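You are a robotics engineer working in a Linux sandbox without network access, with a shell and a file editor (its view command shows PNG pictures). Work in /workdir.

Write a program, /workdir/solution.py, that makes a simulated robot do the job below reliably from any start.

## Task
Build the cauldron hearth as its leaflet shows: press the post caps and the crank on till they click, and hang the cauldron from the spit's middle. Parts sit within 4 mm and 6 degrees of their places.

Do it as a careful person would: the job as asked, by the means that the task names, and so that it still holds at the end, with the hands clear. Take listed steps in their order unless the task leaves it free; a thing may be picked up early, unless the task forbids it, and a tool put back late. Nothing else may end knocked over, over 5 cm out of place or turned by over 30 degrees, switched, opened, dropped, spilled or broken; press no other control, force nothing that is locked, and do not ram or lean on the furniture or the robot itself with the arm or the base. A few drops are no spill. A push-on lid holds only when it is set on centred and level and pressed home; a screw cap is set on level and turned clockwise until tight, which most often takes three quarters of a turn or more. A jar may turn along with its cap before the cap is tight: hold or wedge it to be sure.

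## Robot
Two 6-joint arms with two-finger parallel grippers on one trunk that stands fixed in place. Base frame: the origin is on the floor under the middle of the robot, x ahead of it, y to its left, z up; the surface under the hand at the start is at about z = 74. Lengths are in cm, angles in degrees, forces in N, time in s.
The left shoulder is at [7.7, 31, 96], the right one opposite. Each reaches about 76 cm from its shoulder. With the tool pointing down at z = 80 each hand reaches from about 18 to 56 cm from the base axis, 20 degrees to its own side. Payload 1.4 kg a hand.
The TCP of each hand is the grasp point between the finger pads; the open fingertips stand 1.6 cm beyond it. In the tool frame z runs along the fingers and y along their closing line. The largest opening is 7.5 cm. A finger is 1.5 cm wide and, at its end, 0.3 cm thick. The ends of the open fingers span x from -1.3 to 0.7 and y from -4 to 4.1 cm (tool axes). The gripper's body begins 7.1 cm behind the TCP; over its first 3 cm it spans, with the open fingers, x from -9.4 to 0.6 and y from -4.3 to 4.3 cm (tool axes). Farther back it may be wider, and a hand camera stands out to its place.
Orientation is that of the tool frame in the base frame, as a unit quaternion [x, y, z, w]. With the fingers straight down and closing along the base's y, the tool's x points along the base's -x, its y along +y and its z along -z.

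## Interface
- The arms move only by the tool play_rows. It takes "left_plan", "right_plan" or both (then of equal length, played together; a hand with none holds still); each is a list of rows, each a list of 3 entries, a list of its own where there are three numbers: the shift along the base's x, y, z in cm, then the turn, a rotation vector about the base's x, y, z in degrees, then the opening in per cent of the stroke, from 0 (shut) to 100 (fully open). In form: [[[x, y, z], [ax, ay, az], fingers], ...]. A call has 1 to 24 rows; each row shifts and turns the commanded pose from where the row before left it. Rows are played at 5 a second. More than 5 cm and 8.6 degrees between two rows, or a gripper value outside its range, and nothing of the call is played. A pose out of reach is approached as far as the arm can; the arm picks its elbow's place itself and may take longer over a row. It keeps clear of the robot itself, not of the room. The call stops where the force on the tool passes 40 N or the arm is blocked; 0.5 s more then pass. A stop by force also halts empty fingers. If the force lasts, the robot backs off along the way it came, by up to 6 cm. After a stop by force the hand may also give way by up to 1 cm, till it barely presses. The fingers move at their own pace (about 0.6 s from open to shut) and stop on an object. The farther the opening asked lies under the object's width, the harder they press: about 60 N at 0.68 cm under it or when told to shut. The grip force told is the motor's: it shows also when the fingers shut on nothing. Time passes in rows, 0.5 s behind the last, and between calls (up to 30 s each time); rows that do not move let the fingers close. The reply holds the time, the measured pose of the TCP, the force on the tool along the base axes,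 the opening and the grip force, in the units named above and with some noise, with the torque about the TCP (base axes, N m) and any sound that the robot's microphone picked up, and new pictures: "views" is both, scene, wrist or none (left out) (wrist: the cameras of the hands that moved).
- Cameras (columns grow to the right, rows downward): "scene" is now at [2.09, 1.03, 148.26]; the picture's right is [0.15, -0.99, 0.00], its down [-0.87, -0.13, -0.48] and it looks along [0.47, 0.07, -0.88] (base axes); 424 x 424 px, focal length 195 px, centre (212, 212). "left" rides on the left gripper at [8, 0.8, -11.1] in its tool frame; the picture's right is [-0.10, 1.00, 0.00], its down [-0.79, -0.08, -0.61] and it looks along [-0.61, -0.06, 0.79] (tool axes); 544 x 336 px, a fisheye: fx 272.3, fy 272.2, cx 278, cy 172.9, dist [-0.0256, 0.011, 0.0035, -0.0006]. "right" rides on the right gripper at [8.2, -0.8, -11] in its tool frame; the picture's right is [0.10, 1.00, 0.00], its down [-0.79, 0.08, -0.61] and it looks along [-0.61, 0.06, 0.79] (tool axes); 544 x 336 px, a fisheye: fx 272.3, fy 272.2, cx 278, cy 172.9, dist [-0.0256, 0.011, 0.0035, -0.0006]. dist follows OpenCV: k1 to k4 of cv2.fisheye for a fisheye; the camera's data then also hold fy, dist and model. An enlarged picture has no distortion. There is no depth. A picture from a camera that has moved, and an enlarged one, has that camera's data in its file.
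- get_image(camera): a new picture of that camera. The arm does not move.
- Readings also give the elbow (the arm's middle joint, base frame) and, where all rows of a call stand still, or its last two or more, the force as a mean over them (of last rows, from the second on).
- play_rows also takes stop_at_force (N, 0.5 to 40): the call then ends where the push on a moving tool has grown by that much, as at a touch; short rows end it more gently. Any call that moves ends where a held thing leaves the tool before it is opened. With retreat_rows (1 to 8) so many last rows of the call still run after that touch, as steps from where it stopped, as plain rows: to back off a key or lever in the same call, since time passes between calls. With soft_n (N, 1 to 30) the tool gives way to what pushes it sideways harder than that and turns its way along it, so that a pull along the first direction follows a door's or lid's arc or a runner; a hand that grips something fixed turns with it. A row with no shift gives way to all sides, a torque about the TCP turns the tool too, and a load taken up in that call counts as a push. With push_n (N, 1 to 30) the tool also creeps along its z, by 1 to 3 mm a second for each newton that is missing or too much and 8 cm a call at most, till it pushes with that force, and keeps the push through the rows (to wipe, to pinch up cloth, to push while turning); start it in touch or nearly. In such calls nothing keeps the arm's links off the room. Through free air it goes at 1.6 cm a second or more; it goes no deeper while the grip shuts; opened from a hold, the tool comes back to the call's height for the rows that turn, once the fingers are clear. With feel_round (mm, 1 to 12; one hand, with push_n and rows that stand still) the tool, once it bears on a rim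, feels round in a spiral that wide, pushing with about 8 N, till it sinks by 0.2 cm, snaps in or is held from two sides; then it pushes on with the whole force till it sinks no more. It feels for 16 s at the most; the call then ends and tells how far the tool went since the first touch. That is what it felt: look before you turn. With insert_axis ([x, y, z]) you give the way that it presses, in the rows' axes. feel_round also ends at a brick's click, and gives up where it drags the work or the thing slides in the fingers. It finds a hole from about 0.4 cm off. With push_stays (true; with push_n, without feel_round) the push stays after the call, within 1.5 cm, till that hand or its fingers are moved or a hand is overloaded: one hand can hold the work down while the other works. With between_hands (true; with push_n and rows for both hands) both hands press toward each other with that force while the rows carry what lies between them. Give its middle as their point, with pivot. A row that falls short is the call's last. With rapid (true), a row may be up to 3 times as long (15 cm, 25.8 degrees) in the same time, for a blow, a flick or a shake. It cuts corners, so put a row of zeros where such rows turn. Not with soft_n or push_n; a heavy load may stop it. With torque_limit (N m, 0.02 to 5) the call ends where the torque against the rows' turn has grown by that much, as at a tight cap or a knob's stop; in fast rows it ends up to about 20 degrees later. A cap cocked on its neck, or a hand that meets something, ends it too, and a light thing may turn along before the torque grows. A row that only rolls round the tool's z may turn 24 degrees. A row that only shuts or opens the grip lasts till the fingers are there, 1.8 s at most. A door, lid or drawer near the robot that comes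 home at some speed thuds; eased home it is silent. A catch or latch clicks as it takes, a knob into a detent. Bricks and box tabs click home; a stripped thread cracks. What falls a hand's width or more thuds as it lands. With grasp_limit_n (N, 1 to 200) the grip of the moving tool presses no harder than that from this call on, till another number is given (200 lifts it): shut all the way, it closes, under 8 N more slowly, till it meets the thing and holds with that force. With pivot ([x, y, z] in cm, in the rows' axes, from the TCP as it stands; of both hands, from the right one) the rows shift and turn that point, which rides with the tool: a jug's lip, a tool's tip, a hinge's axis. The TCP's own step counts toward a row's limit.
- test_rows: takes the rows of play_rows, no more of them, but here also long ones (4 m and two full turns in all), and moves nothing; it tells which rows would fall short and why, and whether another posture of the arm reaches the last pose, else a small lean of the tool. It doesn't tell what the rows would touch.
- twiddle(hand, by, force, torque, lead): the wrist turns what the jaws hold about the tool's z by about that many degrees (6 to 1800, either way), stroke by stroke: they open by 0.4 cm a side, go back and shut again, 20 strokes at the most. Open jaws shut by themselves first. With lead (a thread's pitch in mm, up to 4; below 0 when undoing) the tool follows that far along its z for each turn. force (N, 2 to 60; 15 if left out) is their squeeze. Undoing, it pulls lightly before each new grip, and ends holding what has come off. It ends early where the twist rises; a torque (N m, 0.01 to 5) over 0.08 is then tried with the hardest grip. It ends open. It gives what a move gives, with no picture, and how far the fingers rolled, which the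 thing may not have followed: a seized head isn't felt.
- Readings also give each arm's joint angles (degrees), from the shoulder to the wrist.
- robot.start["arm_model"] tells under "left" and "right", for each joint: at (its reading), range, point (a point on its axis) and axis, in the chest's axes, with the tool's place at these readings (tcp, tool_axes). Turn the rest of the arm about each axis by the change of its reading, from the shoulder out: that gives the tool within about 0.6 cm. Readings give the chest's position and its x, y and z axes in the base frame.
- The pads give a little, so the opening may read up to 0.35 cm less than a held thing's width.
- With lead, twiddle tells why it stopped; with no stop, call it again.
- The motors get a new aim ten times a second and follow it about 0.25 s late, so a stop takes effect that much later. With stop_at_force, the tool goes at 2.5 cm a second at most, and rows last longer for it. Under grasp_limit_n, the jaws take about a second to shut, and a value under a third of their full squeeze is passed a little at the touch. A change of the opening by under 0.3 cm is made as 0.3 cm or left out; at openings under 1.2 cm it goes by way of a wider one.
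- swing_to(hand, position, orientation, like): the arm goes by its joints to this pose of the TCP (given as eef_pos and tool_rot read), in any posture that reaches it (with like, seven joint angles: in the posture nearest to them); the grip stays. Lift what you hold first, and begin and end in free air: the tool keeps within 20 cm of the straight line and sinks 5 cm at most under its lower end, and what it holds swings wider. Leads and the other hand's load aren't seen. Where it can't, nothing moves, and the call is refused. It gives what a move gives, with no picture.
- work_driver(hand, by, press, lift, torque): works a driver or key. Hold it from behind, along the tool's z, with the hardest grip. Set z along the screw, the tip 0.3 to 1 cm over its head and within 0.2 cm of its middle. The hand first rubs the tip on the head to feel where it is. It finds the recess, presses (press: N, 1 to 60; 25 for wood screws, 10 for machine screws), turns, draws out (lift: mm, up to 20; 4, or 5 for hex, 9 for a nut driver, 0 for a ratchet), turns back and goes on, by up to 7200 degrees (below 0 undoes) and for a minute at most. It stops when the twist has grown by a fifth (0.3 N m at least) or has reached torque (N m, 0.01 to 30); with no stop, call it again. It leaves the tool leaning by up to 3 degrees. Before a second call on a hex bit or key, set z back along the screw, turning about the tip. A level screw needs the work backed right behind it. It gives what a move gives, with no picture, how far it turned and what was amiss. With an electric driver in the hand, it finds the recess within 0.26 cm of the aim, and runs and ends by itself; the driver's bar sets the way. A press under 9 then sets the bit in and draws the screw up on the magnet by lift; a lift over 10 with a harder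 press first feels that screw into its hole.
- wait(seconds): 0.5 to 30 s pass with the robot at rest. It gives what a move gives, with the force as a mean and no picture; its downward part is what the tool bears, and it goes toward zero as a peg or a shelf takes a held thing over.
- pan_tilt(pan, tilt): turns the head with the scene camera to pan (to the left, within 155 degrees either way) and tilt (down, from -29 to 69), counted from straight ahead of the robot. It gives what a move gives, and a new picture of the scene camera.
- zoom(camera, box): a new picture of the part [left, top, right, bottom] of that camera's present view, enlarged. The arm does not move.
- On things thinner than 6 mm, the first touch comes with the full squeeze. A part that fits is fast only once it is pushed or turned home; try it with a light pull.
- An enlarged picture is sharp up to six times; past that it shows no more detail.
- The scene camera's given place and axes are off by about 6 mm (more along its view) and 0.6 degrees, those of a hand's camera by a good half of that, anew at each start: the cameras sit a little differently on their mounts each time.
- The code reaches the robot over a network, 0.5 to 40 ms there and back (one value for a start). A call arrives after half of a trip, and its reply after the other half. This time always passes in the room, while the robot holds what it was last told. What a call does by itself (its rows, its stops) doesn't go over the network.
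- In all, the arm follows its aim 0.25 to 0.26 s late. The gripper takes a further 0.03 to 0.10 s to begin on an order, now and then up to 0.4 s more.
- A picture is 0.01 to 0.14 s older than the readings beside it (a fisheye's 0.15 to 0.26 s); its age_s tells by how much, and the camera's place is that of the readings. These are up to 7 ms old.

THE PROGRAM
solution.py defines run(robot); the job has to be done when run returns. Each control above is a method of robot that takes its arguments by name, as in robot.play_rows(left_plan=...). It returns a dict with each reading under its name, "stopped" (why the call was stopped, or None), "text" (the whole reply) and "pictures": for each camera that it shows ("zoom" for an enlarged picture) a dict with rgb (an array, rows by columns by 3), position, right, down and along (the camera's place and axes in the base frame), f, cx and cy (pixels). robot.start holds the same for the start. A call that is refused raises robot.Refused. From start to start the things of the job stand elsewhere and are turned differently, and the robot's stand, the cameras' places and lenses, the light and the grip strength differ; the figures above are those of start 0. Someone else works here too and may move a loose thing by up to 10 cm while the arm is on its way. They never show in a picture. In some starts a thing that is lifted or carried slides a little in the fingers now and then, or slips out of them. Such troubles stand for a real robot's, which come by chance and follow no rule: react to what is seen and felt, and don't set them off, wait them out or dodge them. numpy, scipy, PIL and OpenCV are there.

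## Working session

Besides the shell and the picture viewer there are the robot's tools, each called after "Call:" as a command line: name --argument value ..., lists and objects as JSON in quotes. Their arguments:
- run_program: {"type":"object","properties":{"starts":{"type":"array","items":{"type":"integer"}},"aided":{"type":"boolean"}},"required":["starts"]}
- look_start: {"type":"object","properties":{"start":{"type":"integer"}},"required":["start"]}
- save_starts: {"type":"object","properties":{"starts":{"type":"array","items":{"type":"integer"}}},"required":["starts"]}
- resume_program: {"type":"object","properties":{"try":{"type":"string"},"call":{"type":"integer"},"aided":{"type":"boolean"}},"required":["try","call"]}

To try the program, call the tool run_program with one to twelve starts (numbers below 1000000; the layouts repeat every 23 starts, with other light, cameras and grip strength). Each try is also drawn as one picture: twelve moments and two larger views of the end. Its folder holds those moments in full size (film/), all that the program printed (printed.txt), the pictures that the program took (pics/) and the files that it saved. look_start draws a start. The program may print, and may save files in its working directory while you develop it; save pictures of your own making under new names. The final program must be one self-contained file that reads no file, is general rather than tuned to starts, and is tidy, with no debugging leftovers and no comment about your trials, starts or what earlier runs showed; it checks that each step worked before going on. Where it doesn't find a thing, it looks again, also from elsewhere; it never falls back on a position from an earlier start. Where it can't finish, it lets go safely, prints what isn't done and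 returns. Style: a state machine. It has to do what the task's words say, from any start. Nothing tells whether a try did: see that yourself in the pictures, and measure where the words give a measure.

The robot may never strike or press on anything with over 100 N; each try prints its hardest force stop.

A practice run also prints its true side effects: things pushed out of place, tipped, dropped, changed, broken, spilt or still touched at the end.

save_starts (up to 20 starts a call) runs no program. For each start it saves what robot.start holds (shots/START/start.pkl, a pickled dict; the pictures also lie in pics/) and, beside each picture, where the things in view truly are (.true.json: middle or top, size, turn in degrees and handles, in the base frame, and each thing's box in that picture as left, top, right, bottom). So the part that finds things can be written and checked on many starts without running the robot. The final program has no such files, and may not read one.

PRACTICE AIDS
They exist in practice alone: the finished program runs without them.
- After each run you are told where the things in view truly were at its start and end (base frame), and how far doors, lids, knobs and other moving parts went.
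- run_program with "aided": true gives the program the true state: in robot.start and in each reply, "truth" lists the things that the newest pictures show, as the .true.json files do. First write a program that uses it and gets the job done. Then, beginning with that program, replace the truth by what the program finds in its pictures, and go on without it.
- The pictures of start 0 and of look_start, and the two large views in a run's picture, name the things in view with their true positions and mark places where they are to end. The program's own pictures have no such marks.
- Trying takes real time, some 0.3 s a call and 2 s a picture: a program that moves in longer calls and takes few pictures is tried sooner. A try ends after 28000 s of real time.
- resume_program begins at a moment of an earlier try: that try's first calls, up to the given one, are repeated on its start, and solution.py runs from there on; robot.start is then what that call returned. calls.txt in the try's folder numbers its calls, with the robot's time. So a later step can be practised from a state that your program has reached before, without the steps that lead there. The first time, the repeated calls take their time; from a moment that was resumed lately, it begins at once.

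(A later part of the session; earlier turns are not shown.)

```bash
cd /workdir && cat src/70_search.py && cat src/80_job.py
```

```text
# ---------------------------------------------------------------- finding the parts

GOOD_FIT = 0.75


class Finder:
    """Finds the slab and the parts with the head's camera, and makes sure of each with a hand's."""

    def __init__(self, robot, world, arms):
        self.robot, self.world, self.arms = robot, world, arms
        self.head = self.camera = None
        self.surveyed, self.in_vain = False, []

    def overview(self):
        """The table as the head sees it, put together from six enlarged pictures."""
        for arm in self.arms:
            arm.park()
        if self.head is None:
            self.head = self.robot.pan_tilt(pan=0, tilt=58)["pictures"]["scene"]
            self.camera = Frame(camera_pose(self.head))
        x, y, z = carry(inverse(camera_pose(self.head)), (46, 6, SLAB_TOP))
        side = np.shape(self.head["rgb"])[0] // 4
        middle = np.array([self.head["cx"], self.head["cy"]]) + self.head["f"] * np.array([x, y]) / z
        left, top = (int(v) for v in np.clip(middle - (1.5 * side, side), 0, (side, 2 * side)))
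        tiles = [[self.robot.zoom(camera="scene", box=[u, v, u + side, v + side])["pictures"]["zoom"]
                  for u in range(left, left + 3 * side, side)] for v in (top, top + side)]
        picture = dict(tiles[0][0], rgb=np.vstack([np.hstack([tile["rgb"] for tile in row]) for row in tiles]))
        return View("scene", picture, self.camera, [s for arm in self.arms for s in arm.screens(1.0)])

    def survey(self):
        """Find the slab and the leaflet, and have a first guess at each loose part."""
        view = self.overview()
        if not self.world.find_slab(view):
            return False
        self.world.colours(view)
        self.world.find_leaflet(view)
        for part in self.world.parts:
            if not part.found:
                guesses = self.guesses(part, view)
                if guesses and guesses[0][0] > 1.2:
                    part.T, part.found = guesses[0][1], True
        return True

    def guesses(self, part, view):
        """Poses at which one view may show a part, with their worth; the best first."""
        colours, guesses = self.world.colours(view, part), []
        for spot in self.world.spots(part, colours)[:5]:
            agreement, edge_support = self.world.locate(part, [colours], spot)
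            if agreement > 0.1 and edge_support > 0.3:
                guesses.append((agreement + 2 * edge_support, part.T))
                if agreement > 0.5 and edge_support > 0.7:
                    break
        return sorted(guesses, key=lambda g: -g[0])

    def peer(self, point, radius, distance, part, before=()):
        """A view of a point from a free hand, from another side than the views before it and those taken in vain."""
        best = (np.inf, None, None)
        for arm in self.arms:
            if not arm.held:
                T, eyes, cost = arm.viewpoints(point, distance + np.array([0, 4, 9, 15]), 2.0, [part])
                rays = unit(eyes - point)
                cost += ((np.degrees(np.arcsin(rays[:, 2])) - 52) / 20) ** 2 + 4 * (rays[:, 2] < 0.45)
                for view in before:
                    alike = rays @ unit(view.camera.T[:3, 3] - point)
                    cost += 8 * np.maximum(alike - 0.5, 0) + 10 * (alike > 0.95) + 5 * (view.source != arm.name)
                cost += sum(2 * (np.linalg.norm(eyes - eye, axis=1) < 7) for eye in self.in_vain)
                cost += np.linalg.norm(point[:2] - arm.chain.foot[:2]) / 15
                best = min(best, (cost.min(), arm, T[cost.argmin()]), key=lambda b: b[0])
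        _, arm, T = best
        if arm is None:
            raise Setback("no hand can look there")
        if not arm.other.held:
            arm.other.park()
        arm.travel(T)
        return arm.look(point, radius)

    def seer(self, view):
        return next(arm for arm in self.arms if arm.name == view.source)

    def inspect(self, part):
        """Look at the place of a part from two or three sides and settle how it lies; tells how well it fits, if at all."""
        spot, radius = part.middle, part.shape.radius
        views = [self.peer(spot, radius + 2.5, 17 + radius, part)]
        for _ in range(2):
            views.append(self.peer(spot, radius + 2.5, 17 + radius, part, views))
            agreement, edge_support = self.world.locate(part, [self.world.colours(v, part) for v in views], spot, [part.T])
            if agreement < 0.1 or edge_support > 0.68:
                break
        least = 1.15 if "steel" in part.kind.keys else 1.42
        part.found = part.sure = edge_support > 0.35 and agreement + 2 * edge_support > least
        self.in_vain = [] if part.found else self.in_vain[-6:] + [view.camera.T[:3, 3] for view in views]
        return part.found * (0.25 * agreement + edge_support)

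    def confirm(self, seat, part, slack, arm=None):
        """Whether a part is seen to sit in its seat: by a hand that is there already, or from one side or another."""
        views, radius = [], part.shape.radius + 1.5
        for _ in range(3):
            if arm and not views:
                views.append(arm.look(part.middle, radius))
            else:
                views.append(self.peer(part.middle, radius, 13.5 + radius, part, views))
                part.doubt = part.doubt + spread(0.1, 1.5)
            seen = self.seer(views[-1]).measure(views[-1:], [part] + seat.bases, seat.guesses(part))
            seen &= part.backing + 2 * self.world.agreement(part, views[-1]) > 0.75
            if seen and seat.holds(part, slack):
                return True
        part.sure = seen and part.backing > 0.65
        return False

    def gauge(self, seat):
        """Measure the slant of a post in its socket."""
        post = seat.part
        view = self.peer(post.middle, 9, 22, post)
        post.doubt = spread(0.03, (0.5, 2, 1))
        if self.seer(view).refine([view], [post])[1] > 0.6:
            slant = np.degrees(post.local[0, 2])
            seat.slant = np.clip(slant, -2.2, 2.2) * (abs(slant) > 1)

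    def sweep(self):
        """Views of the whole table from the hands, beginning with what the head can't see."""
        points = carry(self.world.slab.T, [(x, y, BOARD_Z) for x in (12, -1, -14) for y in range(-40, 41, 16)])
        around = points[:, None] + circle(4, 1.0, 8)
        unseen = self.overview().hidden(around.reshape(-1, 3), self.world.things()).reshape(len(points), -1).sum(1)
        for point in points[np.argsort(-unseen, kind="stable")]:
            views = []
            for _ in range(2):
                views.append(self.peer(point, 12, 27, None, views))
                yield views[-1]

    def find(self, part, enough=GOOD_FIT):
        """Make sure of a part's pose, wherever it has got to; tells whether that worked.

        A fit that isn't good enough counts only if the next view leads to no better one."""
        fits, tried = [], []

        def is_here():
            fits.append((self.inspect(part), part.T, part.doubt))
            return fits[-1][0] > enough

        if part.found and is_here():
            return True
        for view in chain([self.overview()], self.sweep()):
            for worth, part.T in self.guesses(part, view)[:3]:
                if worth > 1.1 and all(np.linalg.norm(part.middle - p) > 1.5 for p in tried):
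                    tried.append(part.middle)
                    part.found = True
                    if is_here():
                        return True
            if any(f[0] for f in fits):
                _, part.T, part.doubt = max(fits, key=lambda f: f[0])
                part.found = part.sure = True
                return True
        return False


# ---------------------------------------------------------------- the job

LEAN, MOST_SETBACKS = 14, 12


class Job:
    """The state machine: each state is a method that returns the next one."""

    def __init__(self, robot):
        self.robot, self.world = robot, World(make_kinds())
        self.arms = [Arm(robot, self.world, name) for name in ("left", "right")]
        self.arms[0].other, self.arms[1].other = self.arms[::-1]
        self.finder = Finder(robot, self.world, self.arms)
        self.seats = make_seats(self.world)
        self.seat, self.arm = self.seats[0], self.arms[0]
        self.part = self.anchor = self.passing = self.clearing = None
        self.barred, self.tries = [], 0

    def run(self, state):
        while state:
            try:
                state = state()
            except (Setback, self.robot.Refused, np.linalg.LinAlgError) as setback:
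                print("setback:", setback)
                self.seat.setbacks += 1
                state = self.recover if self.seat.setbacks < MOST_SETBACKS + 4 else self.give_up

    # -- taking stock

    def survey(self):
        if not self.finder.survey():
            raise Setback("the slab isn't to be found")
        return self.calibrate

    def calibrate(self):
        for arm in self.arms:
            arm.other.park()
            if not arm.calibrate():
                raise Setback(f"the {arm.name} hand doesn't see the slab")
        self.finder.surveyed = True
        return self.inspect

    def inspect(self):
        loose = [part for part in self.world.parts if not part.sure]
        for part in sorted(loose, key=lambda p: (not p.found, p.middle[1])):
            self.finder.find(part)
        return self.choose

    def spares(self):
        """The loose parts of the sort whose turn it is."""
        return [part for part in self.world.parts if part.kind is self.seat.kind and not part.seat]

    def choose(self):
        empty = [seat for seat in self.seats if not seat.part]
        if not empty:
            return self.plumb
        self.seat = empty[0]
        self.part = min(self.spares(), key=lambda p: (not p.found, np.linalg.norm(p.middle - self.seat.T[:3, 3])))
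        wary = self.seat.setbacks % 4 == 3
        if not self.part.sure and not self.finder.find(self.part, np.inf if wary else GOOD_FIT):
            self.seat.setbacks += 2
            raise Setback(f"the {self.part.kind.name} isn't to be found")
        self.seat.clicked &= np.hypot(*self.seat.miss(self.part)[:2]) < 1.5
        placed = self.seat.clicked if self.seat.clicks else self.seat.holds(self.part)
        if placed:
            return self.check
        return self.look_ahead if isinstance(self.seat, PostSeat) and self.seat.adjustments < 4 else self.pick

    def look_ahead(self):
        """Before a post goes up, fetch what would then be out of reach behind it."""
        self.clearing = plan_rescue(self.arms, self.seats)
        self.seat.adjustments += bool(self.clearing)
        return self.clear_away if self.clearing else self.pick

    # -- taking a part

    def close_in(self, arm, part, grips, k, twin):
        """Go to a part, watching it, and shut the fingers on it; gives the hand's pose in the part's frame."""
        grip, width, planned = grips.poses[k, twin], grips.widths[k], part.T
        arm.open(width + TAKE_SLACK)
        arm.travel(part.T @ grip @ shift(0, 0, -grips.stand_offs[k]))
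        if not arm.sees([part], guesses=part.kind.spun(part.T)) or part.backing < 0.63:
            arm.sight([part], guesses=[shift(cm * arm.hand.T[:3, 1]) @ T for cm in (0, 0.55, -0.55)
                                       for T in part.kind.spun(part.T)])
        grip = inverse(part.T) @ part.kind.nearest(part.T, planned) @ grip
        outside = part.T @ grip @ shift(0, 0, -grips.stand_offs[k])
        try:
            arm.glide(outside, part.T @ grip @ shift(0, 0, -2))
            arm.sight([part])
            arm.settle(part.T @ grip @ shift(0, 0, -1.5), within=0.15)
            arm.settle(part.T @ grip, within=0.2, stop_at_force=10)
        finally:
            arm.grip = (width, (inverse(outside) @ arm.hand.T)[2, 3])
        if not arm.shut():
            part.sure = False
            raise Setback(f"the fingers missed the {part.kind.name}")
        return grip

    def take(self, arm, grips, k, twin):
        """Grip the part; the fingers have drawn it into line with them."""
        part = self.part
        grip = self.close_in(arm, part, grips, k, twin)
        miss = twist(inverse(arm.hand.T) @ part.T @ grip, pose()) * (1, 0, 1, 0, 1, 0)
        if not arm.other.held:
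            part.origin = part.local
        part.parent, part.local = arm.hand, nudge(pose(), miss) @ inverse(grip)
        part.doubt = about(spread((0.15, 0.08, 0.15), 2), part.local[:3, 3])
        arm.other.held, arm.held, self.arm, self.tries = None, part, arm, 0
        self.world.clicked = False

    def let_go(self, arm):
        """Open a hand that has closed in on something, and draw it back."""
        if arm.grip:
            width, stand_off = arm.grip
            arm.relax()
            if arm.held:
                arm.held.attach(self.world.slab)
                arm.held.doubt = spread(0.15, min(2.5, 8 / arm.held.shape.radius))
            arm.held = None
            arm.open(max(width + LEAVE_SLACK, arm.width + 0.4))
            arm.grip = None
            arm.glide(arm.hand.T @ shift(0, 0, -stand_off), step=0.7)

    def lift(self, arm):
        """Raise the part that was just taken, or draw it out of its seat; one that is caught is left where it is."""
        start = arm.hand.T
        with suppress(Setback):
            arm.lead(self.seat.way_out(self.part) or [shift(0, 0, 3) @ self.part.T], step=0.6, stop_at_force=20)
        if arm.is_empty():
            raise Setback(f"the {self.part.kind.name} has slipped from the fingers")
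        if gap(arm.hand.T, start)[0] < 1:
            self.let_go(arm)
            self.part.sure = False
            raise Setback(f"the {self.part.kind.name} doesn't come free")

    def pick(self):
        part, seat = self.part, self.seat
        plan = plan_pick(self.arms, part, seat, self.barred, False)
        if plan is None and all(np.isinf(pick_costs(arm, part).min()) for arm in self.arms):
            self.clearing = plan_clearing(self.arms, part)
            if self.clearing:
                seat.setbacks += 1
                return self.clear_away if seat.setbacks < MOST_SETBACKS else self.finish
        plan = plan or plan_pick(self.arms, part, seat, self.barred, True)
        if plan is None:
            part.sure = False
            raise Setback(f"no grip suits the {part.kind.name}")
        arm, k, twin = plan
        arm.other.park()
        self.barred.append(part.T @ part.kind.grips.poses[k, twin])
        entered = seat.has_entered(part)
        self.take(arm, part.kind.grips, k, twin)
        if (entered or seat.has_entered(part)) and not isinstance(seat, HookSeat):
            return self.steady if isinstance(seat, CrankSeat) else self.push
        self.lift(arm)
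        return self.carry

    def clear_away(self):
        """Take up a part that is in the way, or would be hard to get at later."""
        self.part, arm, k, twin = self.clearing
        if not self.part.sure:
< truncated lines 317-397 >
...elf.world.parts if p.seat and p not in bases and np.linalg.norm(p.middle - point) < 4]
        before = self.part.local
        self.arm.sight([self.part] + bases + near, point)
        if self.part.kind.apart(before, self.part.local) > 1.5:
            raise Setback(f"the {self.part.kind.name} has slid in the fingers")

    def lows(self):
        """The sides toward which the part can lean at the opening, the best first."""
        lows = self.seat.lows @ self.seat.T[:3, :3].T
        if not len(lows):
            return []
        hands = np.array([self.aim(self.seat.depth - 0.2, low) for low in lows])
        cost = Space(self.arm, alone=True).cost(hands, self.arm.width, 0.3)
        cost -= 2 * np.abs(unit(lows) @ self.arm.hand.T[:3, 1])
        return [lows[i] for i in np.argsort(cost) if np.isfinite(cost[i])]

    def insert(self):
        """Find the opening; later attempts allow for the camera's having misjudged its distance."""
        arm, seat = self.arm, self.seat
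        self.sight_seat()
        lows = self.lows()[:3] or [None]
        for attempt, depth_error in enumerate((0, 0, 0.15, -0.15, 0.3, -0.3, 0.45, -0.45)):
            low = lows[attempt % len(lows)]
            arm.glide(self.aim(seat.depth + 1.3, low, 1))
            sight_line = unit(seat.watch()[0] - carry(arm.hand.T, arm.calibration.mount[:3, 3]))
            aside = shift(depth_error * np.cross(seat.way, np.cross(sight_line, seat.way)))
            for short in (0.7, 0.4):
                self.sight_seat()
                arm.settle(aside @ self.aim(seat.depth + short, low, 1), self.tip, 0.06 if low is None else 0.1, seat.way)
            if low is None:
                self.slip_in(aside, 40 * attempt)
            else:
                self.lean_in(aside, low)
            if self.engaged():
                return self.push
            arm.relax()
            arm.glide(shift(-seat.way) @ arm.hand.T)
            self.sight_seat()
        raise Setback(f"the {self.part.kind.name} doesn't go in")

    def slip_in(self, aside, phase):
        """Go straight in; if the part is held up, rub it to and fro."""
        arm, way = self.arm, self.seat.way
        inside = aside @ self.aim(max(self.seat.depth - 0.7, 0) - self.seat.give)
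        arm.bear(self.tip, (inside, 0.5 * way, 5 + int(5 * self.seat.give)))
        sides = circle(2.0, 0, 5, phase=phase)[[0, 2, 4, 1, 3]] @ turn_onto(EZ, way).T
        for side in [0 * way, *sides]:
            if not self.engaged():
                arm.bear(self.tip, (inside, way + side, 2), (inside, way, 2))

    def lean_in(self, aside, low):
        """Dip the low edge into the opening, slide it up to the wall and stand the part upright."""
        arm, depth, way = self.arm, self.seat.depth, self.seat.way
        side, across = unit(low), unit(np.cross(way, low))
        dipped, leaning, upright, inside = aside @ [self.aim(depth, low, 1), self.aim(depth, low),
                                                    self.aim(depth - 0.3), self.aim(depth - 0.7)]
        arm.bear(self.tip, (dipped, 0, 2), (dipped, 2.5 * way, 2))
        arm.bear(self.tip, *[(leaning, 2.5 * way + push * side + rub * across, 2)
                             for push, rub in ((1.5, 0), (2.5, 1), (3, -1), (3, 1), (3, -1), (3, 0))])
        arm.bear(self.tip, (upright, 3.5 * way + 1.5 * side, 8), (inside, 2.5 * way, 3))

    def push(self):
        """Take the part down to its seat."""
        arm, seat = self.arm, self.seat
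        while self.left_to_go() > 0.6 - seat.give:
            before = self.left_to_go()
            arm.bear(self.tip, (self.aim(before - 0.5), 0.5 * seat.push * seat.way, 3))
            if before - self.left_to_go() < 0.15:
                break
        if not seat.give:
            arm.bear(self.tip, (self.aim(max(self.left_to_go() - 0.6, 0)), 0, 3))
            self.sight_seat()
            if seat.miss(self.part)[1] > 0.42:
                raise Setback(f"the {self.part.kind.name} has gone past its opening")
        if isinstance(seat, LogSeat):
            if self.left_to_go() > 0.45 and len(seat.below) == 1 and seat.adjustments < 3:
                return self.roll_aside
            arm.settle(self.aim(max(self.left_to_go(), 0.1)), self.tip, 0.08, seat.way)
            return self.release
        home = self.aim(max(self.left_to_go() - 0.6, -seat.give))
        arm.bear(self.tip, (home, 0, 2), (home, seat.push * seat.way, 2))
        if (isinstance(seat, CrankSeat) or seat.give) and self.left_to_go() > 0.38 - seat.give / 2:
            raise Setback(f"the {self.part.kind.name} pushes the spit away")
        if seat.give:
            arm.bear(self.tip, (self.aim(min(self.left_to_go() + 0.5, max(self.left_to_go(), 0))), 0, 3))
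        return self.press if seat.clicks else self.release

    def roll_aside(self):
        """The first log lies in the second one's way: roll it over to the pins, as if under a palm."""
        arm, seat = self.arm, self.seat
        seat.adjustments += 1
        over = shift(1.8 * (carry(seat.base.T, (*WOODPILE, seat.local[2, 3])) - seat.T[:3, 3]))
        arm.bear(self.tip, (over @ self.aim(1.3), seat.way, 8))
        arm.glide(over @ self.aim(seat.depth + 1), step=0.5)
        self.sight_seat()
        return self.insert

    def square_up(self):
        """Shut a hand gently on the ends of the logs, which lines them up in their place."""
        logs, T = [self.part, *self.seat.bases], self.seat.pile[0].T @ shift(0, -0.3, 0)
        T[:2, 3] = carry(self.world.slab.T, (*WOODPILE, 0))[:2]
        grips = self.part.kind.grips_at([((0, 0, 0), EZ, STROKE - TAKE_SLACK, 0)])
        cost, (arm, k, twin) = cheapest({arm: grips.costs(Space(arm, logs, alone=True), [T], TAKE_SLACK)
                                         - 2 * (T @ grips.poses)[..., 2, 2] ** 2 for arm in self.arms})
        if np.isinf(cost):
            raise Setback("the logs can't be squared up")
        self.arm, T = arm, T @ grips.poses[k, twin]
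        arm.other.park()
        arm.open(STROKE)
        arm.travel(T @ shift(0, 0, -5))
        arm.sight(logs)
        arm.grip = (STROKE - TAKE_SLACK, 5)
        arm.settle(T @ shift(0, 0, -2.5), within=0.15)
        arm.sight(logs)
        arm.settle(T, within=0.08, stop_at_force=10)
        arm.open(0, grasp_limit_n=10)
        arm.play([], 5)
        for log in logs:
            log.T = shift((T[:3, 3] - log.middle) @ T[:3, 1] * T[:3, 1]) @ log.T
        return self.release

    def press(self):
        """Push harder and harder till the part clicks, then ease off."""
        arm, seat = self.arm, self.seat
        force, most = 2, min(arm.chain.strength(arm.q, seat.T[:3, 3], seat.way) * 0.85 ** self.tries, HARDEST_PUSH)
        while force < most and not self.world.clicked:
            force = min(force + 2, most)
            self.bear_on(force, force + 1)
        seat.presses += 1
        seat.clicked |= self.world.clicked
        for force in np.arange(force - 2, -3, -3):
            self.bear_on(max(force, 0), max(force - 1, 0))
        if not seat.clicked:
            self.sight_seat()
            if not seat.has_entered(self.part, 0.25):
                raise Setback(f"the {self.part.kind.name} hasn't gone on")
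        return self.release

    def bear_on(self, force, against):
        """Push the part along its way; a hand on the spit's knob pushes against it."""
        arm, other, way = self.arm, self.arm.other, self.seat.way
        arm.bear(self.tip, (self.aim(self.left_to_go()), force * way, 2))
        if other.grip:
            yielded = way * (twist(other.hand.T, self.anchor)[:3] @ way)
            other.bear((0, 0, 0.6), (shift(yielded) @ self.anchor, -against * way - EZ, 2))

    def swing(self):
        """Turn the crank, which is on, till it hangs down."""
        arm, part, grips = self.arm, self.part, self.part.kind.grips
        space = Space(arm, [part])
        for share in (1, 0.5, 0.25):
            arc = self.seat.arc(part, share)
            cost = np.maximum(grips.costs(space, arc, TAKE_SLACK), grips.costs(space, arc[-1:], LEAVE_SLACK))[:, 0]
            if np.isfinite(cost.min()):
                self.take(arm, grips, (cost + np.abs(grips.drawbacks - 1)).argmin(), 0)
                self.sight_seat()
                arm.lead(self.seat.arc(part, share)[1:], step=0.6)
                return self.release
        raise Setback("the crank can't be turned")

    def hang(self):
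        """Let the cauldron down beside the spit, and bring its hook round it."""
        for k in range(len(self.seat.COURSE) - 2, -1, -1):
            self.arm.lead([self.seat.course()[k]], step=0.6, stop_at_force=12)
            self.sight_seat()
        self.arm.settle(self.seat.course()[0] @ inverse(self.part.local), self.tip, 0.1, self.seat.way)
        return self.release

    def release(self):
        self.let_go(self.arm)
        if self.arm.other.grip:
            self.let_go(self.arm.other)
            self.arm.other.park()
        return self.check

    def check(self):
        seat, part = self.seat, self.part
        near = np.linalg.norm(self.arm.hand.T[:3, 3] - part.middle) < 15
        if not self.finder.confirm(seat, part, 0.7 if seat.clicked else 0.3, self.arm if near else None):
            raise Setback(f"the {part.kind.name} doesn't sit right")
        if seat.clicks and not seat.clicked and seat.presses < 5:
            raise Setback(f"the {part.kind.name} hasn't clicked")
        seat.turn, seat.clicked = 0, seat.clicks
        if seat.awry(part) > 1 and seat.adjustments < 6:
            seat.adjustments += 1
            return self.swing if isinstance(seat, CrankSeat) else self.square_up
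        seat.rest(part)
        seat.part, part.seat, self.barred = part, seat, []
        return self.choose

    # -- setbacks and the end

    def recover(self):
        """After a setback, get the hands free of the work and see what is left to go on with."""
        arm, part, seat = self.arm, self.part, self.seat
        self.tries += 1
        while arm.effort.any() or arm.other.effort.any():
            max(self.arms, key=lambda a: np.linalg.norm(a.effort)).relax(4)
        if arm.held:
            arm.play([], 3)
            if arm.is_empty():
                part.attach(self.world.slab)
                part.found = part.sure = False
                arm.held = None
        if arm.held and (seat.clicked or seat.clicks and self.world.clicked):
            seat.clicked = True
            return self.release
        self.let_go(arm.other)
        if not arm.held:
            self.let_go(arm)
            if not self.finder.surveyed:
                return self.survey if seat.setbacks < 3 else self.finish
            self.gauge_posts()
            return self.choose if seat.setbacks < MOST_SETBACKS else self.finish
        arm.relax()
        if seat.way_out(part):
            arm.lead(seat.way_out(part), step=0.45, stop_at_force=15)
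        return self.carry if self.tries < 2 and seat.setbacks < MOST_SETBACKS else self.set_down

    def set_down(self):
        """Lay the held part on a free spot, to take it anew or to leave it there."""
        arm, part = self.arm, self.part
        arm.sees([part])
        waiting = [p for p in self.spares() if p.found and p is not part]
        T = plan_set_down(arm, next(seat for seat in self.seats if seat.kind is part.kind and not seat.part), waiting)
        if T is None:
            raise Setback(f"there is no room to set the {part.kind.name} down")
        lying = T @ part.local
        arm.other.park()
        arm.travel(shift(0, 0, 3) @ T)
        if arm.sees([part]) and part.kind.apart(lying, T @ part.local) < 1.5:
            T = lying @ inverse(part.local)
        T = shift(0, 0, -arm.aloft(T[None])[0]) @ T
        arm.glide(shift(0, 0, 0.5) @ T)
        arm.bear(carry(part.local, part.shape.centre), (T, -1.5 * EZ, 4))
        self.let_go(arm)
        part.found, part.sure = True, False
        return self.choose if self.seat.setbacks < MOST_SETBACKS else self.finish

    def gauge_posts(self):
        """See how the posts stand, and with them all that they bear."""
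        for seat in self.seats:
            if seat.part and isinstance(seat, PostSeat):
                with suppress(Setback):
                    self.finder.gauge(seat)
            if seat.part:
                seat.rest(seat.part)

    def plumb(self):
        self.gauge_posts()
        for self.seat in self.seats:
            if isinstance(self.seat.base, PostSeat) and self.seat.base.slant and self.seat.adjustments < 3:
                return self.straighten
        return self.review

    def straighten(self):
        """Draw a post upright by its cap."""
        seat, cap, grips = self.seat, self.seat.part, self.seat.kind.grips
        self.part, seat.clicked = cap, True
        seat.adjustments += 1
        drawbacks = (grips.drawbacks + 20 * (np.abs(grips.poses[:, 0, 0, 1]) < 0.9))[:, None]
        cost, (arm, k, twin) = cheapest({arm: grips.costs(Space(arm, [cap], alone=True), [cap.T], TAKE_SLACK) + drawbacks
                                         for arm in self.arms})
        if np.isfinite(cost):
            arm.other.park()
            self.take(arm, grips, k, twin)
            post, seat.base.slant = seat.base.part, 0.0
            post.T = post.kind.nearest(seat.base.T, post.T)
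            arm.settle(self.aim(0), within=0.1, stop_at_force=10)
            self.let_go(arm)
        return self.plumb

    def review(self):
        """Look once more at every part that bears no other; one that has left its place has to be put on again."""
        bases = [base for seat in self.seats for base in seat.bases]
        for self.seat in self.seats:
            seat, part = self.seat, self.seat.part
            if part not in bases:
                seat.part = part.seat = None
                if not self.finder.confirm(seat, part, 0.7 if seat.clicked else 0.4):
                    raise Setback(f"the {part.kind.name} has left its place")
                if seat.awry(part) > 1.5:
                    raise Setback(f"the {part.kind.name} has come awry")
                seat.rest(part)
                seat.part, part.seat = part, seat
        return self.finish

    def give_up(self):
        """Lower what a hand still holds till it touches something, and let go."""
        for arm in self.arms:
            with suppress(Setback):
                if arm.held:
                    T = arm.hand.T
                    arm.glide(shift(0, 0, -arm.aloft(T[None])[0]) @ T, step=0.4, stop_at_force=10)
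            with suppress(Setback):
                self.let_go(arm)
        return self.finish

    def finish(self):
        for arm in self.arms:
            with suppress(Setback):
                arm.park()
        undone = [seat.kind.name for seat in self.seats if not seat.part]
        print("not done: " + ", ".join(undone) if undone else "the hearth is built")


def run(robot):
    job = Job(robot)
    job.run(job.survey)
```

```bash
cd /workdir && cat src/35_world.py && cat src/25_colour.py
```

```text
# ---------------------------------------------------------------- what stands on the table

SLAB_TOP, RELIEF_CELL = 77.1, 0.1
KEY_HEIGHTS = {"brew": 2.3, "black": 0.0}
BRICK_STEPS = ((0, 1.5), (0, 3), (2.2, 0), (2.2, 1.5), (2.2, -1.5), (4.4, 0))
LEAFLET_SIZE, LEAFLET_LEAN = (42.0, 30.5), 27.0


def varied(worth, ways, n):
    """The n best, counting against each the better ones that lie the same way up."""
    order = np.argsort(-worth)
    way = ways[order]
    rank = np.array([(way[:i] == w).sum() for i, w in enumerate(way)])
    return order[np.argsort(0.02 * rank - worth[order])[:n]]


def relief(blocks):
    """A map of heights round the slab, with some upright blocks on the table."""
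    steps = np.arange(-36 + RELIEF_CELL / 2, 36, RELIEF_CELL)
    heights = np.full((len(steps), len(steps)), TABLE_Z)
    for block in blocks:
        low, high = block.points.min(0), block.points.max(0)
        inside = np.ix_(*[(steps > low[k]) & (steps < high[k]) for k in (0, 1)])
        heights[inside] = np.maximum(heights[inside], high[2])
    return heights


class Part(Frame):
    """A part of the kit; its parent is the slab, or the hand that holds it. origin is where it last lay."""

    def __init__(self, kind, parent, local=None):
        super().__init__(pose() if local is None else local, parent, kind.shape, 0.05)
        self.kind, self.seat, self.backing, self.origin = kind, None, 0.0, self.local
        self.found = self.sure = local is not None
        self.doubt = spread((0.3, 0.3, 0.05), (0.5, 0.5 if kind.name == "post" else 4, 3))

    @property
    def middle(self):
        return carry(self.T, self.shape.centre)


class World:
    """The slab, the things fixed around it and the parts."""

    def __init__(self, kinds):
        self.kinds, self.rng, self.tones = kinds, np.random.default_rng(0), {}
        self.clicked = False
        self.slab = slab = Frame(shift(45, 0, SLAB_TOP), shape=slab_shape())
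        self.holders = [Frame(pose(), slab, shape, 0.1) for shape in holder_shapes()]
        self.relief = relief([box(*BOARD_EDGES, (TABLE_Z, BOARD_Z), "board"), slab.shape.solids[0]]
                             + [holder.shape.solids[0] for holder in self.holders])
        width, height = LEAFLET_SIZE
        self.leaflet = Frame(pose(turn(EY, LEAFLET_LEAN), (16, 0, TABLE_Z)), slab,
                             Shape([box((0, 0.4), (-width / 2, width / 2), (0, height), "paper")]), 0.3)
        racked = [("post", np.eye(3), (7.8, 30, BOARD_Z)), ("post", turn(EZ, 90), (7.8, 24.2, BOARD_Z)),
                  ("spit", turn(EY, 90), (-3, -30, -0.6)), ("crank", ALONG_Y, (-2.5, -19, -1.4)),
                  ("big gear", ALONG_Y, (7, -23.9, 0.3)), ("little gear", ALONG_Y, (7, -18.4, -0.45))]
        racked += [("log", turn(EZ, 12 * k) @ ALONG_Y, (-13.8, 9.5 * k, -1.5)) for k in (1, 0, -1)]
        self.parts = [Part(kinds[name], slab, pose(R, p)) for name, R, p in racked]
        self.parts += [Part(kinds[name], slab)
                       for name in ("cauldron", "pumpkin", "toadstool", "cap", "cap", "flame", "ring")]

    def things(self, but=None):
        """All that may hide something or be in the way, the robot aside."""
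        return [self.slab, self.leaflet] + self.holders + [p for p in self.parts if p.found and p is not but]

    def headroom(self):
        """How high the parts may stand whose places aren't known."""
        return max([p.kind.height for p in self.parts if not p.found], default=0.0)

    def level(self, points):
        """Height of the table, the board, the slab or a holder under these points."""
        cells = (carry(inverse(self.slab.T), points)[..., :2] / RELIEF_CELL + len(self.relief) / 2).astype(int)
        cells = np.clip(cells, 0, len(self.relief) - 1)
        return SLAB_TOP + self.relief[cells[..., 0], cells[..., 1]]

    def on_table(self, points):
        x, y, _ = np.moveaxis(carry(inverse(self.slab.T), points), -1, 0)
        behind = carry(inverse(self.leaflet.T), points)
        screened = (behind[..., 0] > -0.5) & (np.abs(behind[..., 1]) < LEAFLET_SIZE[0] / 2 + 3)
        return (x > TABLE_FRONT - 0.5) & (x < 30) & (np.abs(y) < 56) & ~screened

    def balance(self, view, usual):
        """The tone that the board has in this view, judged from all the bare ground in it."""
        pixels = np.stack(np.meshgrid(*[np.linspace(8, n - 8, 22) for n in view.size]), -1).reshape(-1, 2)
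        pixels = pixels[view.rays(pixels)[:, 2] < -0.15]
        tones = []
        for colour, z in (("slab", 0), ("board", BOARD_Z), ("table", TABLE_Z)) if len(pixels) else ():
            points = view.at_height(pixels, SLAB_TOP + z + 0.1)
            x, y, _ = carry(inverse(self.slab.T), points).T
            use = (np.abs(self.level(points) - SLAB_TOP - z) < 0.1) & self.on_table(points)
            use &= (colour != "table") | (np.abs(y) > 33) | (x > 15)
            use[use] = ~view.hidden(points[use], self.things())
            if use.any():
                tones += list(view.sample(pixels[use]) - PALETTE[colour][0])
        tones = np.reshape(tones, (-1, 3))
        if usual is not None:
            tones = tones[np.abs(tones - usual)[:, 1:].max(1) < 0.15]
        if len(tones) < 25:
            return usual
        return np.float32([np.percentile(tones[:, 0], 65), *np.median(tones[:, 1:], axis=0)])

    def colours(self, view, part=None):
        if view.balance is None:
            view.balance = self.balance(view, self.tones.get(view.source))
            self.tones.setdefault(view.source, view.balance)
        return Colours(view, self.things(part)[1:], self.slab)

    def agreement(self, part, view):
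        """How well, from -1 to 1, a view has the part's colours where it is thought to be."""
        area, whole = self.colours(view, part).score(part.kind.skin, part.T[None, :3, :3], part.T[None, :3, 3])
        return float(area[0] / whole[0])

    def find_slab(self, view):
        """Lay the slab on the dark grey oblong that its edges and joints fit best."""
        steps = np.arange(-80, 81) / 2
        grid = np.stack(np.meshgrid(steps, steps, [0.0], indexing="ij"), -1)[:, :, 0]
        guesses, given = [], view.camera.T
        for yaw in range(-30, 31, 6):
            points = carry(pose(turn(EZ, yaw), (45, 0, SLAB_TOP)), grid)
            warmth = view.sample(view.project(points)).sum(2)
            contrast = cv2.blur(warmth, (61, 43)) - cv2.blur(warmth, (49, 31))
            contrast[np.hypot(grid[..., 0], grid[..., 1]) > 25] = -9
            best = np.unravel_index(contrast.argmax(), contrast.shape)
            guesses.append((-contrast[best], yaw, points[best]))
        for _, yaw, point in sorted(guesses, key=lambda g: g[0])[:5]:
            self.slab.T, view.camera.T = pose(turn(EZ, yaw), point), given
            free = [Free(self.slab, spread((2, 2, 0.001), (0.001, 0.001, 5))), Free(view.camera, spread(0.6, 0.2))]
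            for reach in (27, 9):
                edges = [Edges(view, self.slab, [])]
                take_shift(edges, best_shift(edges, reach), free[0])
            if fit([(view, self.slab)], free, [], (10, 8, 6, 4, 3, 2), 700)[0].support() > 0.6:
                return True
        return False

    def find_camera(self, view, far_off):
        """The support, pose and covariance of the camera that has this view of the slab.

        The joints look alike a brick farther on, so a camera that may be far off is tried there too."""

        def settle(T, reaches):
            view.camera = Frame(T)
            free = Free(view.camera, spread(1, 4))
            for reach in reaches:
                edges = [Edges(view, self.slab, [])]
                take_shift(edges, best_shift(edges, reach), free)
            edges = fit([(view, self.slab)], [free], self.things(), (12, 9, 7, 5, 3, 2), 600)
            return support(edges), view.camera.T, free.covariance

        given = view.camera.T
        fits = [settle(given, (20, 9))]
        if far_off:
            fits += [settle(given @ pose(turn(EZ, roll)), (60, 9)) for roll in range(-8, 9, 2)]
        for _ in range(3 * far_off):
            backing, best, _ = max(fits, key=lambda f: f[0])
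            fits += [settle(shift(k * self.slab.T[:3, :2] @ step) @ best, ()) for step in BRICK_STEPS for k in (1, -1)]
            if max(f[0] for f in fits) < backing + 0.03:
                break
        return max(fits, key=lambda f: f[0])

    def find_leaflet(self, view):
        """Stand the leaflet where pale paper meets the table along its foot and its lower sides."""
        half = LEAFLET_SIZE[0] / 2
        border = [(0, y, 0, 0, -1) for y in np.linspace(1 - half, half - 1, 14)]
        border = np.array(border + [(0, k * half, z, k, 0) for k in (1, -1) for z in np.arange(1, 8)])
        outward = np.c_[np.zeros(len(border)), border[:, 3:]]
        places = np.stack(np.meshgrid(np.arange(13, 30, 0.5), np.arange(-16, 16, 0.5), [TABLE_Z]), -1).reshape(-1, 3)
        tints = (view.tone - view.balance - np.float32(PALETTE["slab"][0]))[..., 1:]
        strange = np.minimum(np.linalg.norm(tints, axis=2), 0.3)
        best = (-np.inf, None)
        for yaw in range(-24, 25, 2):
            R = turn(EZ, yaw) @ turn(EY, LEAFLET_LEAN)
            rims = [carry(self.slab.T, places[:, None] + (border[:, :3] + k * outward) @ R.T) for k in (0.5, -0.5)]
            outside, inside = [view.sample(view.project(rim), strange).sum(1) for rim in rims]
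            i = (outside - inside).argmax()
            best = max(best, (outside[i] - inside[i], pose(R, places[i])), key=lambda b: b[0])
        self.leaflet.local = best[1]

    def drop(self, kind, R, p):
        """The same poses, lowered or raised till they rest on the ground, and how odd each would be."""
        points = kind.skin.points[::2] @ R.transpose(0, 2, 1) + p[:, None]
        level = self.level(points)
        slant = np.arccos(np.minimum((R[:, 2] @ kind.ups.T).max(1), 1))
        oddness = np.minimum(slant / 0.3, 1) * np.where(np.ptp(level, axis=1) > 0, 0.02, 0.12)
        oddness += 0.06 * (R[:, 2] @ kind.rests[0] < 0.8) * kind.stands
        return p + np.outer((level - points[..., 2]).max(1), EZ), oddness

    def is_aloft(self, kind, T):
        points = carry(T, kind.skin.points)
        return (points[:, 2] - self.level(points)).min() > 1

    def search(self, part, maps, spot, reach=0.8):
        """The few poses of a part about a spot that best agree with the colours in some views."""
        kind, rng = part.kind, self.rng
        centre = kind.shape.centre

        def rate(R, middle, lift, blur):
            p, oddness = self.drop(kind, R, middle - R @ centre)
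            p = p + np.outer(lift, EZ)
            worth = sum(m.score(kind.skin, R, p, blur)[0] for m in maps) / len(maps) / kind.skin.area
            return worth - oddness - 0.15 * lift, p

        R = [turn(EZ, rng.uniform(0, 360)) @ turn_onto(kind.rests[i % len(kind.rests) * (i % 3 > 0)], EZ)
             for i in range(500)]
        R = np.concatenate([R, Rotation.random(400, rng).as_matrix()])
        middle, lift = spot + rng.normal(0, reach / 2, (len(R), 3)), np.zeros(len(R))
        worth, p = rate(R, middle, lift, 0.4)
        for keep, size, blur in ((48, 1.0, 0.3), (32, 0.7, 0.3), (24, 0.5, 0.15), (16, 0.3, 0.1), (12, 0.2, 0.0),
                                 (12, 0.1, 0.0), (12, 0.05, 0.0)):
            best = np.repeat(varied(worth, kind.way_up(R), keep), 30)
            noise = rng.normal(0, size, (len(best), 7)) * (np.arange(len(best)) % 30 > 0)[:, None]
            noise[:, 3:5] *= rng.random((len(best), 1)) < 0.5
            R = Rotation.from_rotvec(noise[:, 3:6] * 0.6 / max(1, kind.shape.radius / 4)).as_matrix() @ R[best]
            middle = middle[best] + noise[:, :3] * 0.7
            lift = np.maximum(lift[best] + 0.6 * noise[:, 6] * (len(maps) > 1), 0)
            worth, p = rate(R, middle, lift, blur)
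            best = worth.reshape(-1, 30).argmax(1) + 30 * np.arange(keep)
            R, middle, lift, worth, p = R[best], middle[best], lift[best], worth[best], p[best]
        poses = []
        for i in np.argsort(-worth):
            T = pose(R[i], p[i])
            if worth[i] > 0.1 and worth[i] > worth.max() - 0.15 and all(kind.apart(T, U) > 0.3 for U in poses):
                poses.append(T)
        return poses[:6]

    def leanings(self, kind, T, maps):
        """Poses about T, tilted this way and that, which agree with the colours in some views.

        They rest on the ground, unless T is well above it."""
        R = Rotation.from_rotvec(self.rng.normal(0, 0.25, (600, 3))).as_matrix() @ T[:3, :3]
        p = carry(T, kind.shape.centre) + self.rng.normal(0, 0.25, (len(R), 3)) - R @ kind.shape.centre
        if not self.is_aloft(kind, T):
            p = self.drop(kind, R, p)[0]
        return pose(R, p)[np.argsort(-sum(m.score(kind.skin, R, p)[0] for m in maps))[:50]]

    def overturnings(self, part, T, views):
        """The few ways to point a round part's axis, about its bulk at T, that bring its edges near those in some views."""
        skin = part.kind.skin
        bulk = skin.points[skin.colours == part.kind.keys[0]].mean(0)
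        R = np.array([turn_onto(EZ, axis) for axis in directions(500)])
        poses, worth = pose(R, carry(T, bulk) - R @ bulk), []
        for part.T in poses:
            edges = [Edges(view, part, [], 70) for view in views]
            for e in filter(len, edges):
                e.measure(12)
            worth.append(support(edges, 0.1))
        return poses[np.argsort(worth)[-8:]]

    def flips(self, part, views, hands=()):
        """Turn a part the other way round if the views clearly speak for that; tells whether it did."""
        flip, before, evidence = part.kind.flip, part.local, []
        if flip is None:
            return False
        for part.local in (before, before @ flip):
            edges = fit([(v, part) for v in views], [Free(part, spread(0.2, 4)), *hands], self.things(), (8, 5, 3), 500)
            evidence.append(sum(e.evidence(flip) + 6 * e.support() for e in edges if len(e)))
            for hand in hands:
                hand.reset()
        flipped = evidence[1] > evidence[0] + 0.65
        if not flipped:
            part.local = before
        return flipped

    def locate(self, part, maps, spot, guesses=(), reach=0.8):
        """Set a part to its likeliest pose about a spot; returns its colour agreement and edge support."""
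        views, others = [m.view for m in maps], self.things(part)
        hands = [Free(view.camera.parent, view.doubt) for view in views[1:]]

        def settle(T):
            part.T = T
            free = Free(part, spread((0.3, 0.3, 0.1 * len(maps)), 6))
            edges = fit([(v, part) for v in views], [free] + hands, others, (12, 8, 5, 3)[-2 - len(maps):], 200)
            R, p = part.T[None, :3, :3], part.T[None, :3, 3]
            area, whole = np.sum([m.score(part.kind.skin, R, p) for m in maps], axis=0).ravel()
            backing = support(edges) * min(1, 1.5 * sum(map(len, edges)) / (sum(e.own for e in edges) + 1))
            points = carry(part.T, part.kind.skin.points)
            sunk = (np.minimum(self.level(points), SLAB_TOP + BOARD_Z) - points[:, 2]).max()
            backing -= 0.3 * np.clip(sunk - 0.35, 0, 0.6)
            oddness = self.drop(part.kind, R, p)[1][0]
            worth = area / len(maps) / part.kind.skin.area + 0.5 * len(maps) * backing - oddness
            result = worth, area / whole, backing, part.T, free.covariance + spread(0.2, 2)
            for hand in hands:
                hand.reset()
            return result

        aloft = [T for T in guesses if self.is_aloft(part.kind, T)]
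        guesses = [*guesses, *(U for T in aloft for U in self.leanings(part.kind, T, maps)[:8])]
        origin = self.slab.T @ part.origin
        if np.linalg.norm(carry(origin, part.shape.centre) - spot) < 3:
            guesses.append(origin)
        fits = [(-9, 0.0, 0.0, part.T, part.doubt)] + [settle(T) for T in [*guesses, *self.search(part, maps, spot, reach)]]
        _, _, backing, T, _ = max(fits, key=lambda f: f[0])
        if hands and backing > 0.2:
            fits += [settle(T @ pose(turn(EZ, a))) for a in part.kind.phases]
            if part.shape.radius > 7 and backing < 0.75:
                fits += [settle(U @ shift(0, 0, z)) for U in (T, T @ part.kind.flip) for z in np.arange(-4, 4.1, 0.8)]
            elif part.kind.round and backing < 0.7:
                fits += [settle(U) for U in self.overturnings(part, T, views)]
            for leaning in self.leanings(part.kind, T, maps):
                _, _, backing, best, _ = max(fits, key=lambda f: f[0])
                if backing < 0.75:
                    fits += [settle(leaning), settle(nudge(best, self.rng.normal(0, 0.08, 6)))]
        _, agreement, backing, part.T, part.doubt = max(fits, key=lambda f: f[0])
        if hands and self.flips(part, views, hands):
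            _, agreement, backing, part.T, part.doubt = settle(part.T)
        rivals = [p for p in self.parts if p.found and p is not part and (p.kind is part.kind or not p.seat)]
        vacant = all(np.linalg.norm(p.middle - part.middle) > 1.2 for p in rivals)
        return agreement, backing * (vacant and self.on_table(part.middle))

    def spots(self, part, colours):
        """Places in a view where a part may lie, the likeliest first."""
        kind = part.kind
        spots = [s for key in kind.keys for s in colours.spots(key, SLAB_TOP + KEY_HEIGHTS.get(key, -1.1), kind.skin.area)]
        return [point for _, point in sorted(spots, key=lambda s: -s[0]) if self.on_table(point)]


# ---------------------------------------------------------------- finding shapes by their colours

# Tone of each material as against the board's, then its spread in brightness and in tint.
PALETTE = {
    "board": ((0.0, 0.0, 0.0), 0.4, 0.06), "table": ((0.2, -0.13, -0.09), 0.4, 0.055),
    "mat": ((-0.06, -0.92, -0.23), 0.35, 0.1), "holder": ((-0.1, -0.1, -0.1), 0.4, 0.06),
    "slab": ((-0.11, -0.33, -0.4), 0.25, 0.06), "flank": ((-1.0, -0.2, -0.29), 0.35, 0.08),
    "paper": ((0.0, -0.32, -0.37), 0.6, 0.15),
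    "white": ((0.3, -0.29, -0.32), 0.35, 0.08), "grey": ((-0.45, -0.3, -0.35), 0.35, 0.08),
    "black": ((-0.95, -0.3, -0.38), 0.35, 0.11), "steel": ((-0.1, -0.27, -0.33), 0.6, 0.11),
    "brass": ((-0.38, 0.05, 0.48), 0.45, 0.18), "copper": ((-0.43, 0.46, 0.13), 0.4, 0.14),
    "red": ((-0.42, 0.95, -0.22), 0.45, 0.26), "orange": ((-0.22, 0.58, 0.5), 0.4, 0.22),
    "bark": ((-0.55, -0.01, -0.18), 0.3, 0.07), "wood": ((-0.62, 0.25, 0.05), 0.35, 0.1),
    "brew": ((-0.36, -1.29, 1.05), 0.4, 0.3)}
GROUNDS = ("board", "table", "mat")
BEARINGS = directions(160)


class Skin:
    """Points on a shape, and the area that each stands for as seen from each bearing.

    Steel mirrors its surroundings, and has its own colour only where it faces the eye."""

    def __init__(self, shape):
        points, _, _, area = shape.surface(0.3)
        self.points, normals, self.colours, area = shape.surface(np.sqrt(len(points) * area / 260))
        self.palette = sorted(set(self.colours))
        facing = np.maximum(BEARINGS @ normals.T, 0) ** np.where(self.colours == "steel", 7, 1)
        hidden = np.array([shape.blocks(100 * d, self.points + 0.03 * normals) for d in BEARINGS])
        self.shown = np.float32(area * facing * ~hidden)
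        self.area = float(np.median(self.shown.sum(1)))


class Colours:
    """For each pixel of a view, how much more it looks like a given material than like its ground."""

    def __init__(self, view, bodies, slab):
        self.view = view
        self.tone = view.tone[::2, ::2] - view.balance
        self.ground = np.max([self.likeness(c) for c in GROUNDS], axis=0) + 0.003
        block = slab.shape.solids[0].points
        top, whole = self.cover(slab, [block[block[:, 2] > -1]]), self.cover(slab, [block])
        flanks = cv2.dilate(whole & ~top, np.ones((3, 3)))
        self.ground = np.max([self.ground, self.likeness("slab") * whole, self.likeness("flank") * flanks], axis=0)
        self.known, self.shade = np.zeros_like(self.ground), whole * (self.tone[..., 0] < -0.1)
        for body in bodies + view.screens:
            for colour in {s.colour for s in body.shape.solids}:
                cover = self.cover(body, [s.points for s in body.shape.solids if s.colour == colour])
                if cover.any():
                    self.known = np.maximum(self.known, cv2.dilate(cover, np.ones((5, 5))) * 4 * self.likeness(colour))
        self.maps = {}

    def likeness(self, colour):
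        mean, light, tint = PALETTE[colour]
        z = (self.tone - np.float32(mean)) / np.float32([light, tint, tint])
        return (1 + (z * z).sum(2) / 6) ** -4.5 * np.float32(0.06 / tint)

    def cover(self, body, hulls):
        mask = np.zeros(self.tone.shape[:2], np.uint8)
        back = inverse(self.view.camera.T) @ body.T
        for points in hulls:
            d = carry(back, points)
            d = d[d[:, 2] > 1]
            if len(d) > 2:
                pixels = (self.view.centre + self.view.f * d[:, :2] / d[:, 2:]) / 2
                cv2.fillConvexPoly(mask, cv2.convexHull(np.round(pixels).astype(np.int32)), 1)
        return mask

    def odds(self, colour, blur=0):
        if (colour, blur) not in self.maps:
            if blur:
                out = cv2.GaussianBlur(self.odds(colour), (0, 0), blur / 2)
            else:
                own = self.likeness(colour)
                ground = np.maximum(self.ground, own * self.shade * (colour == "steel"))
                out = (own - ground) / (own + ground + self.known)
            self.maps[colour, blur] = out
        return self.maps[colour, blur]

    def score(self, skin, R, p, blur=0.0):
        """For each pose, the area (cm2) that looks as it should less the area that doesn't, and all that shows."""
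        C = self.view.camera.T
        to_eye = C[:3, 3] - p
        shown = skin.shown[((np.einsum("nij,ni->nj", R, to_eye) - skin.points.mean(0)) @ BEARINGS.T).argmax(1)]
        d = (skin.points @ (C[:3, :3].T @ R).transpose(0, 2, 1) - (to_eye @ C[:3, :3])[:, None]).astype(np.float32)
        pixels = (np.float32(self.view.centre) + np.float32(self.view.f) * d[..., :2] / np.maximum(d[..., 2:], 1)) / 2
        blur = round(blur * self.view.f / np.linalg.norm(to_eye[0]) / 2) * 2
        total = np.zeros(len(p))
        for colour in skin.palette:
            k = skin.colours == colour
            odds = cv2.remap(self.odds(colour, blur), pixels[:, k], None, cv2.INTER_LINEAR)
            total += (odds * shown[:, k]).sum(1)
        return total, shown.sum(1)

    def spots(self, colour, z, area):
        """Patches of a colour that are about as large as the given area, as points at height z."""
        mask = (self.odds(colour, 3) > 0.25).astype(np.uint8)
        _, _, stats, centres = cv2.connectedComponentsWithStats(cv2.morphologyEx(mask, cv2.MORPH_CLOSE, np.ones((3, 3))))
        if len(centres) < 2:
            return []
        points = self.view.at_height(2 * centres[1:], z)
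        size = stats[1:, 4] * (2 * np.linalg.norm(points - self.view.camera.T[:3, 3], axis=1) / self.view.f) ** 2 / area
        return [(min(s, 1 / s), p) for s, p in zip(size, points) if 0.06 < s < 4]
```

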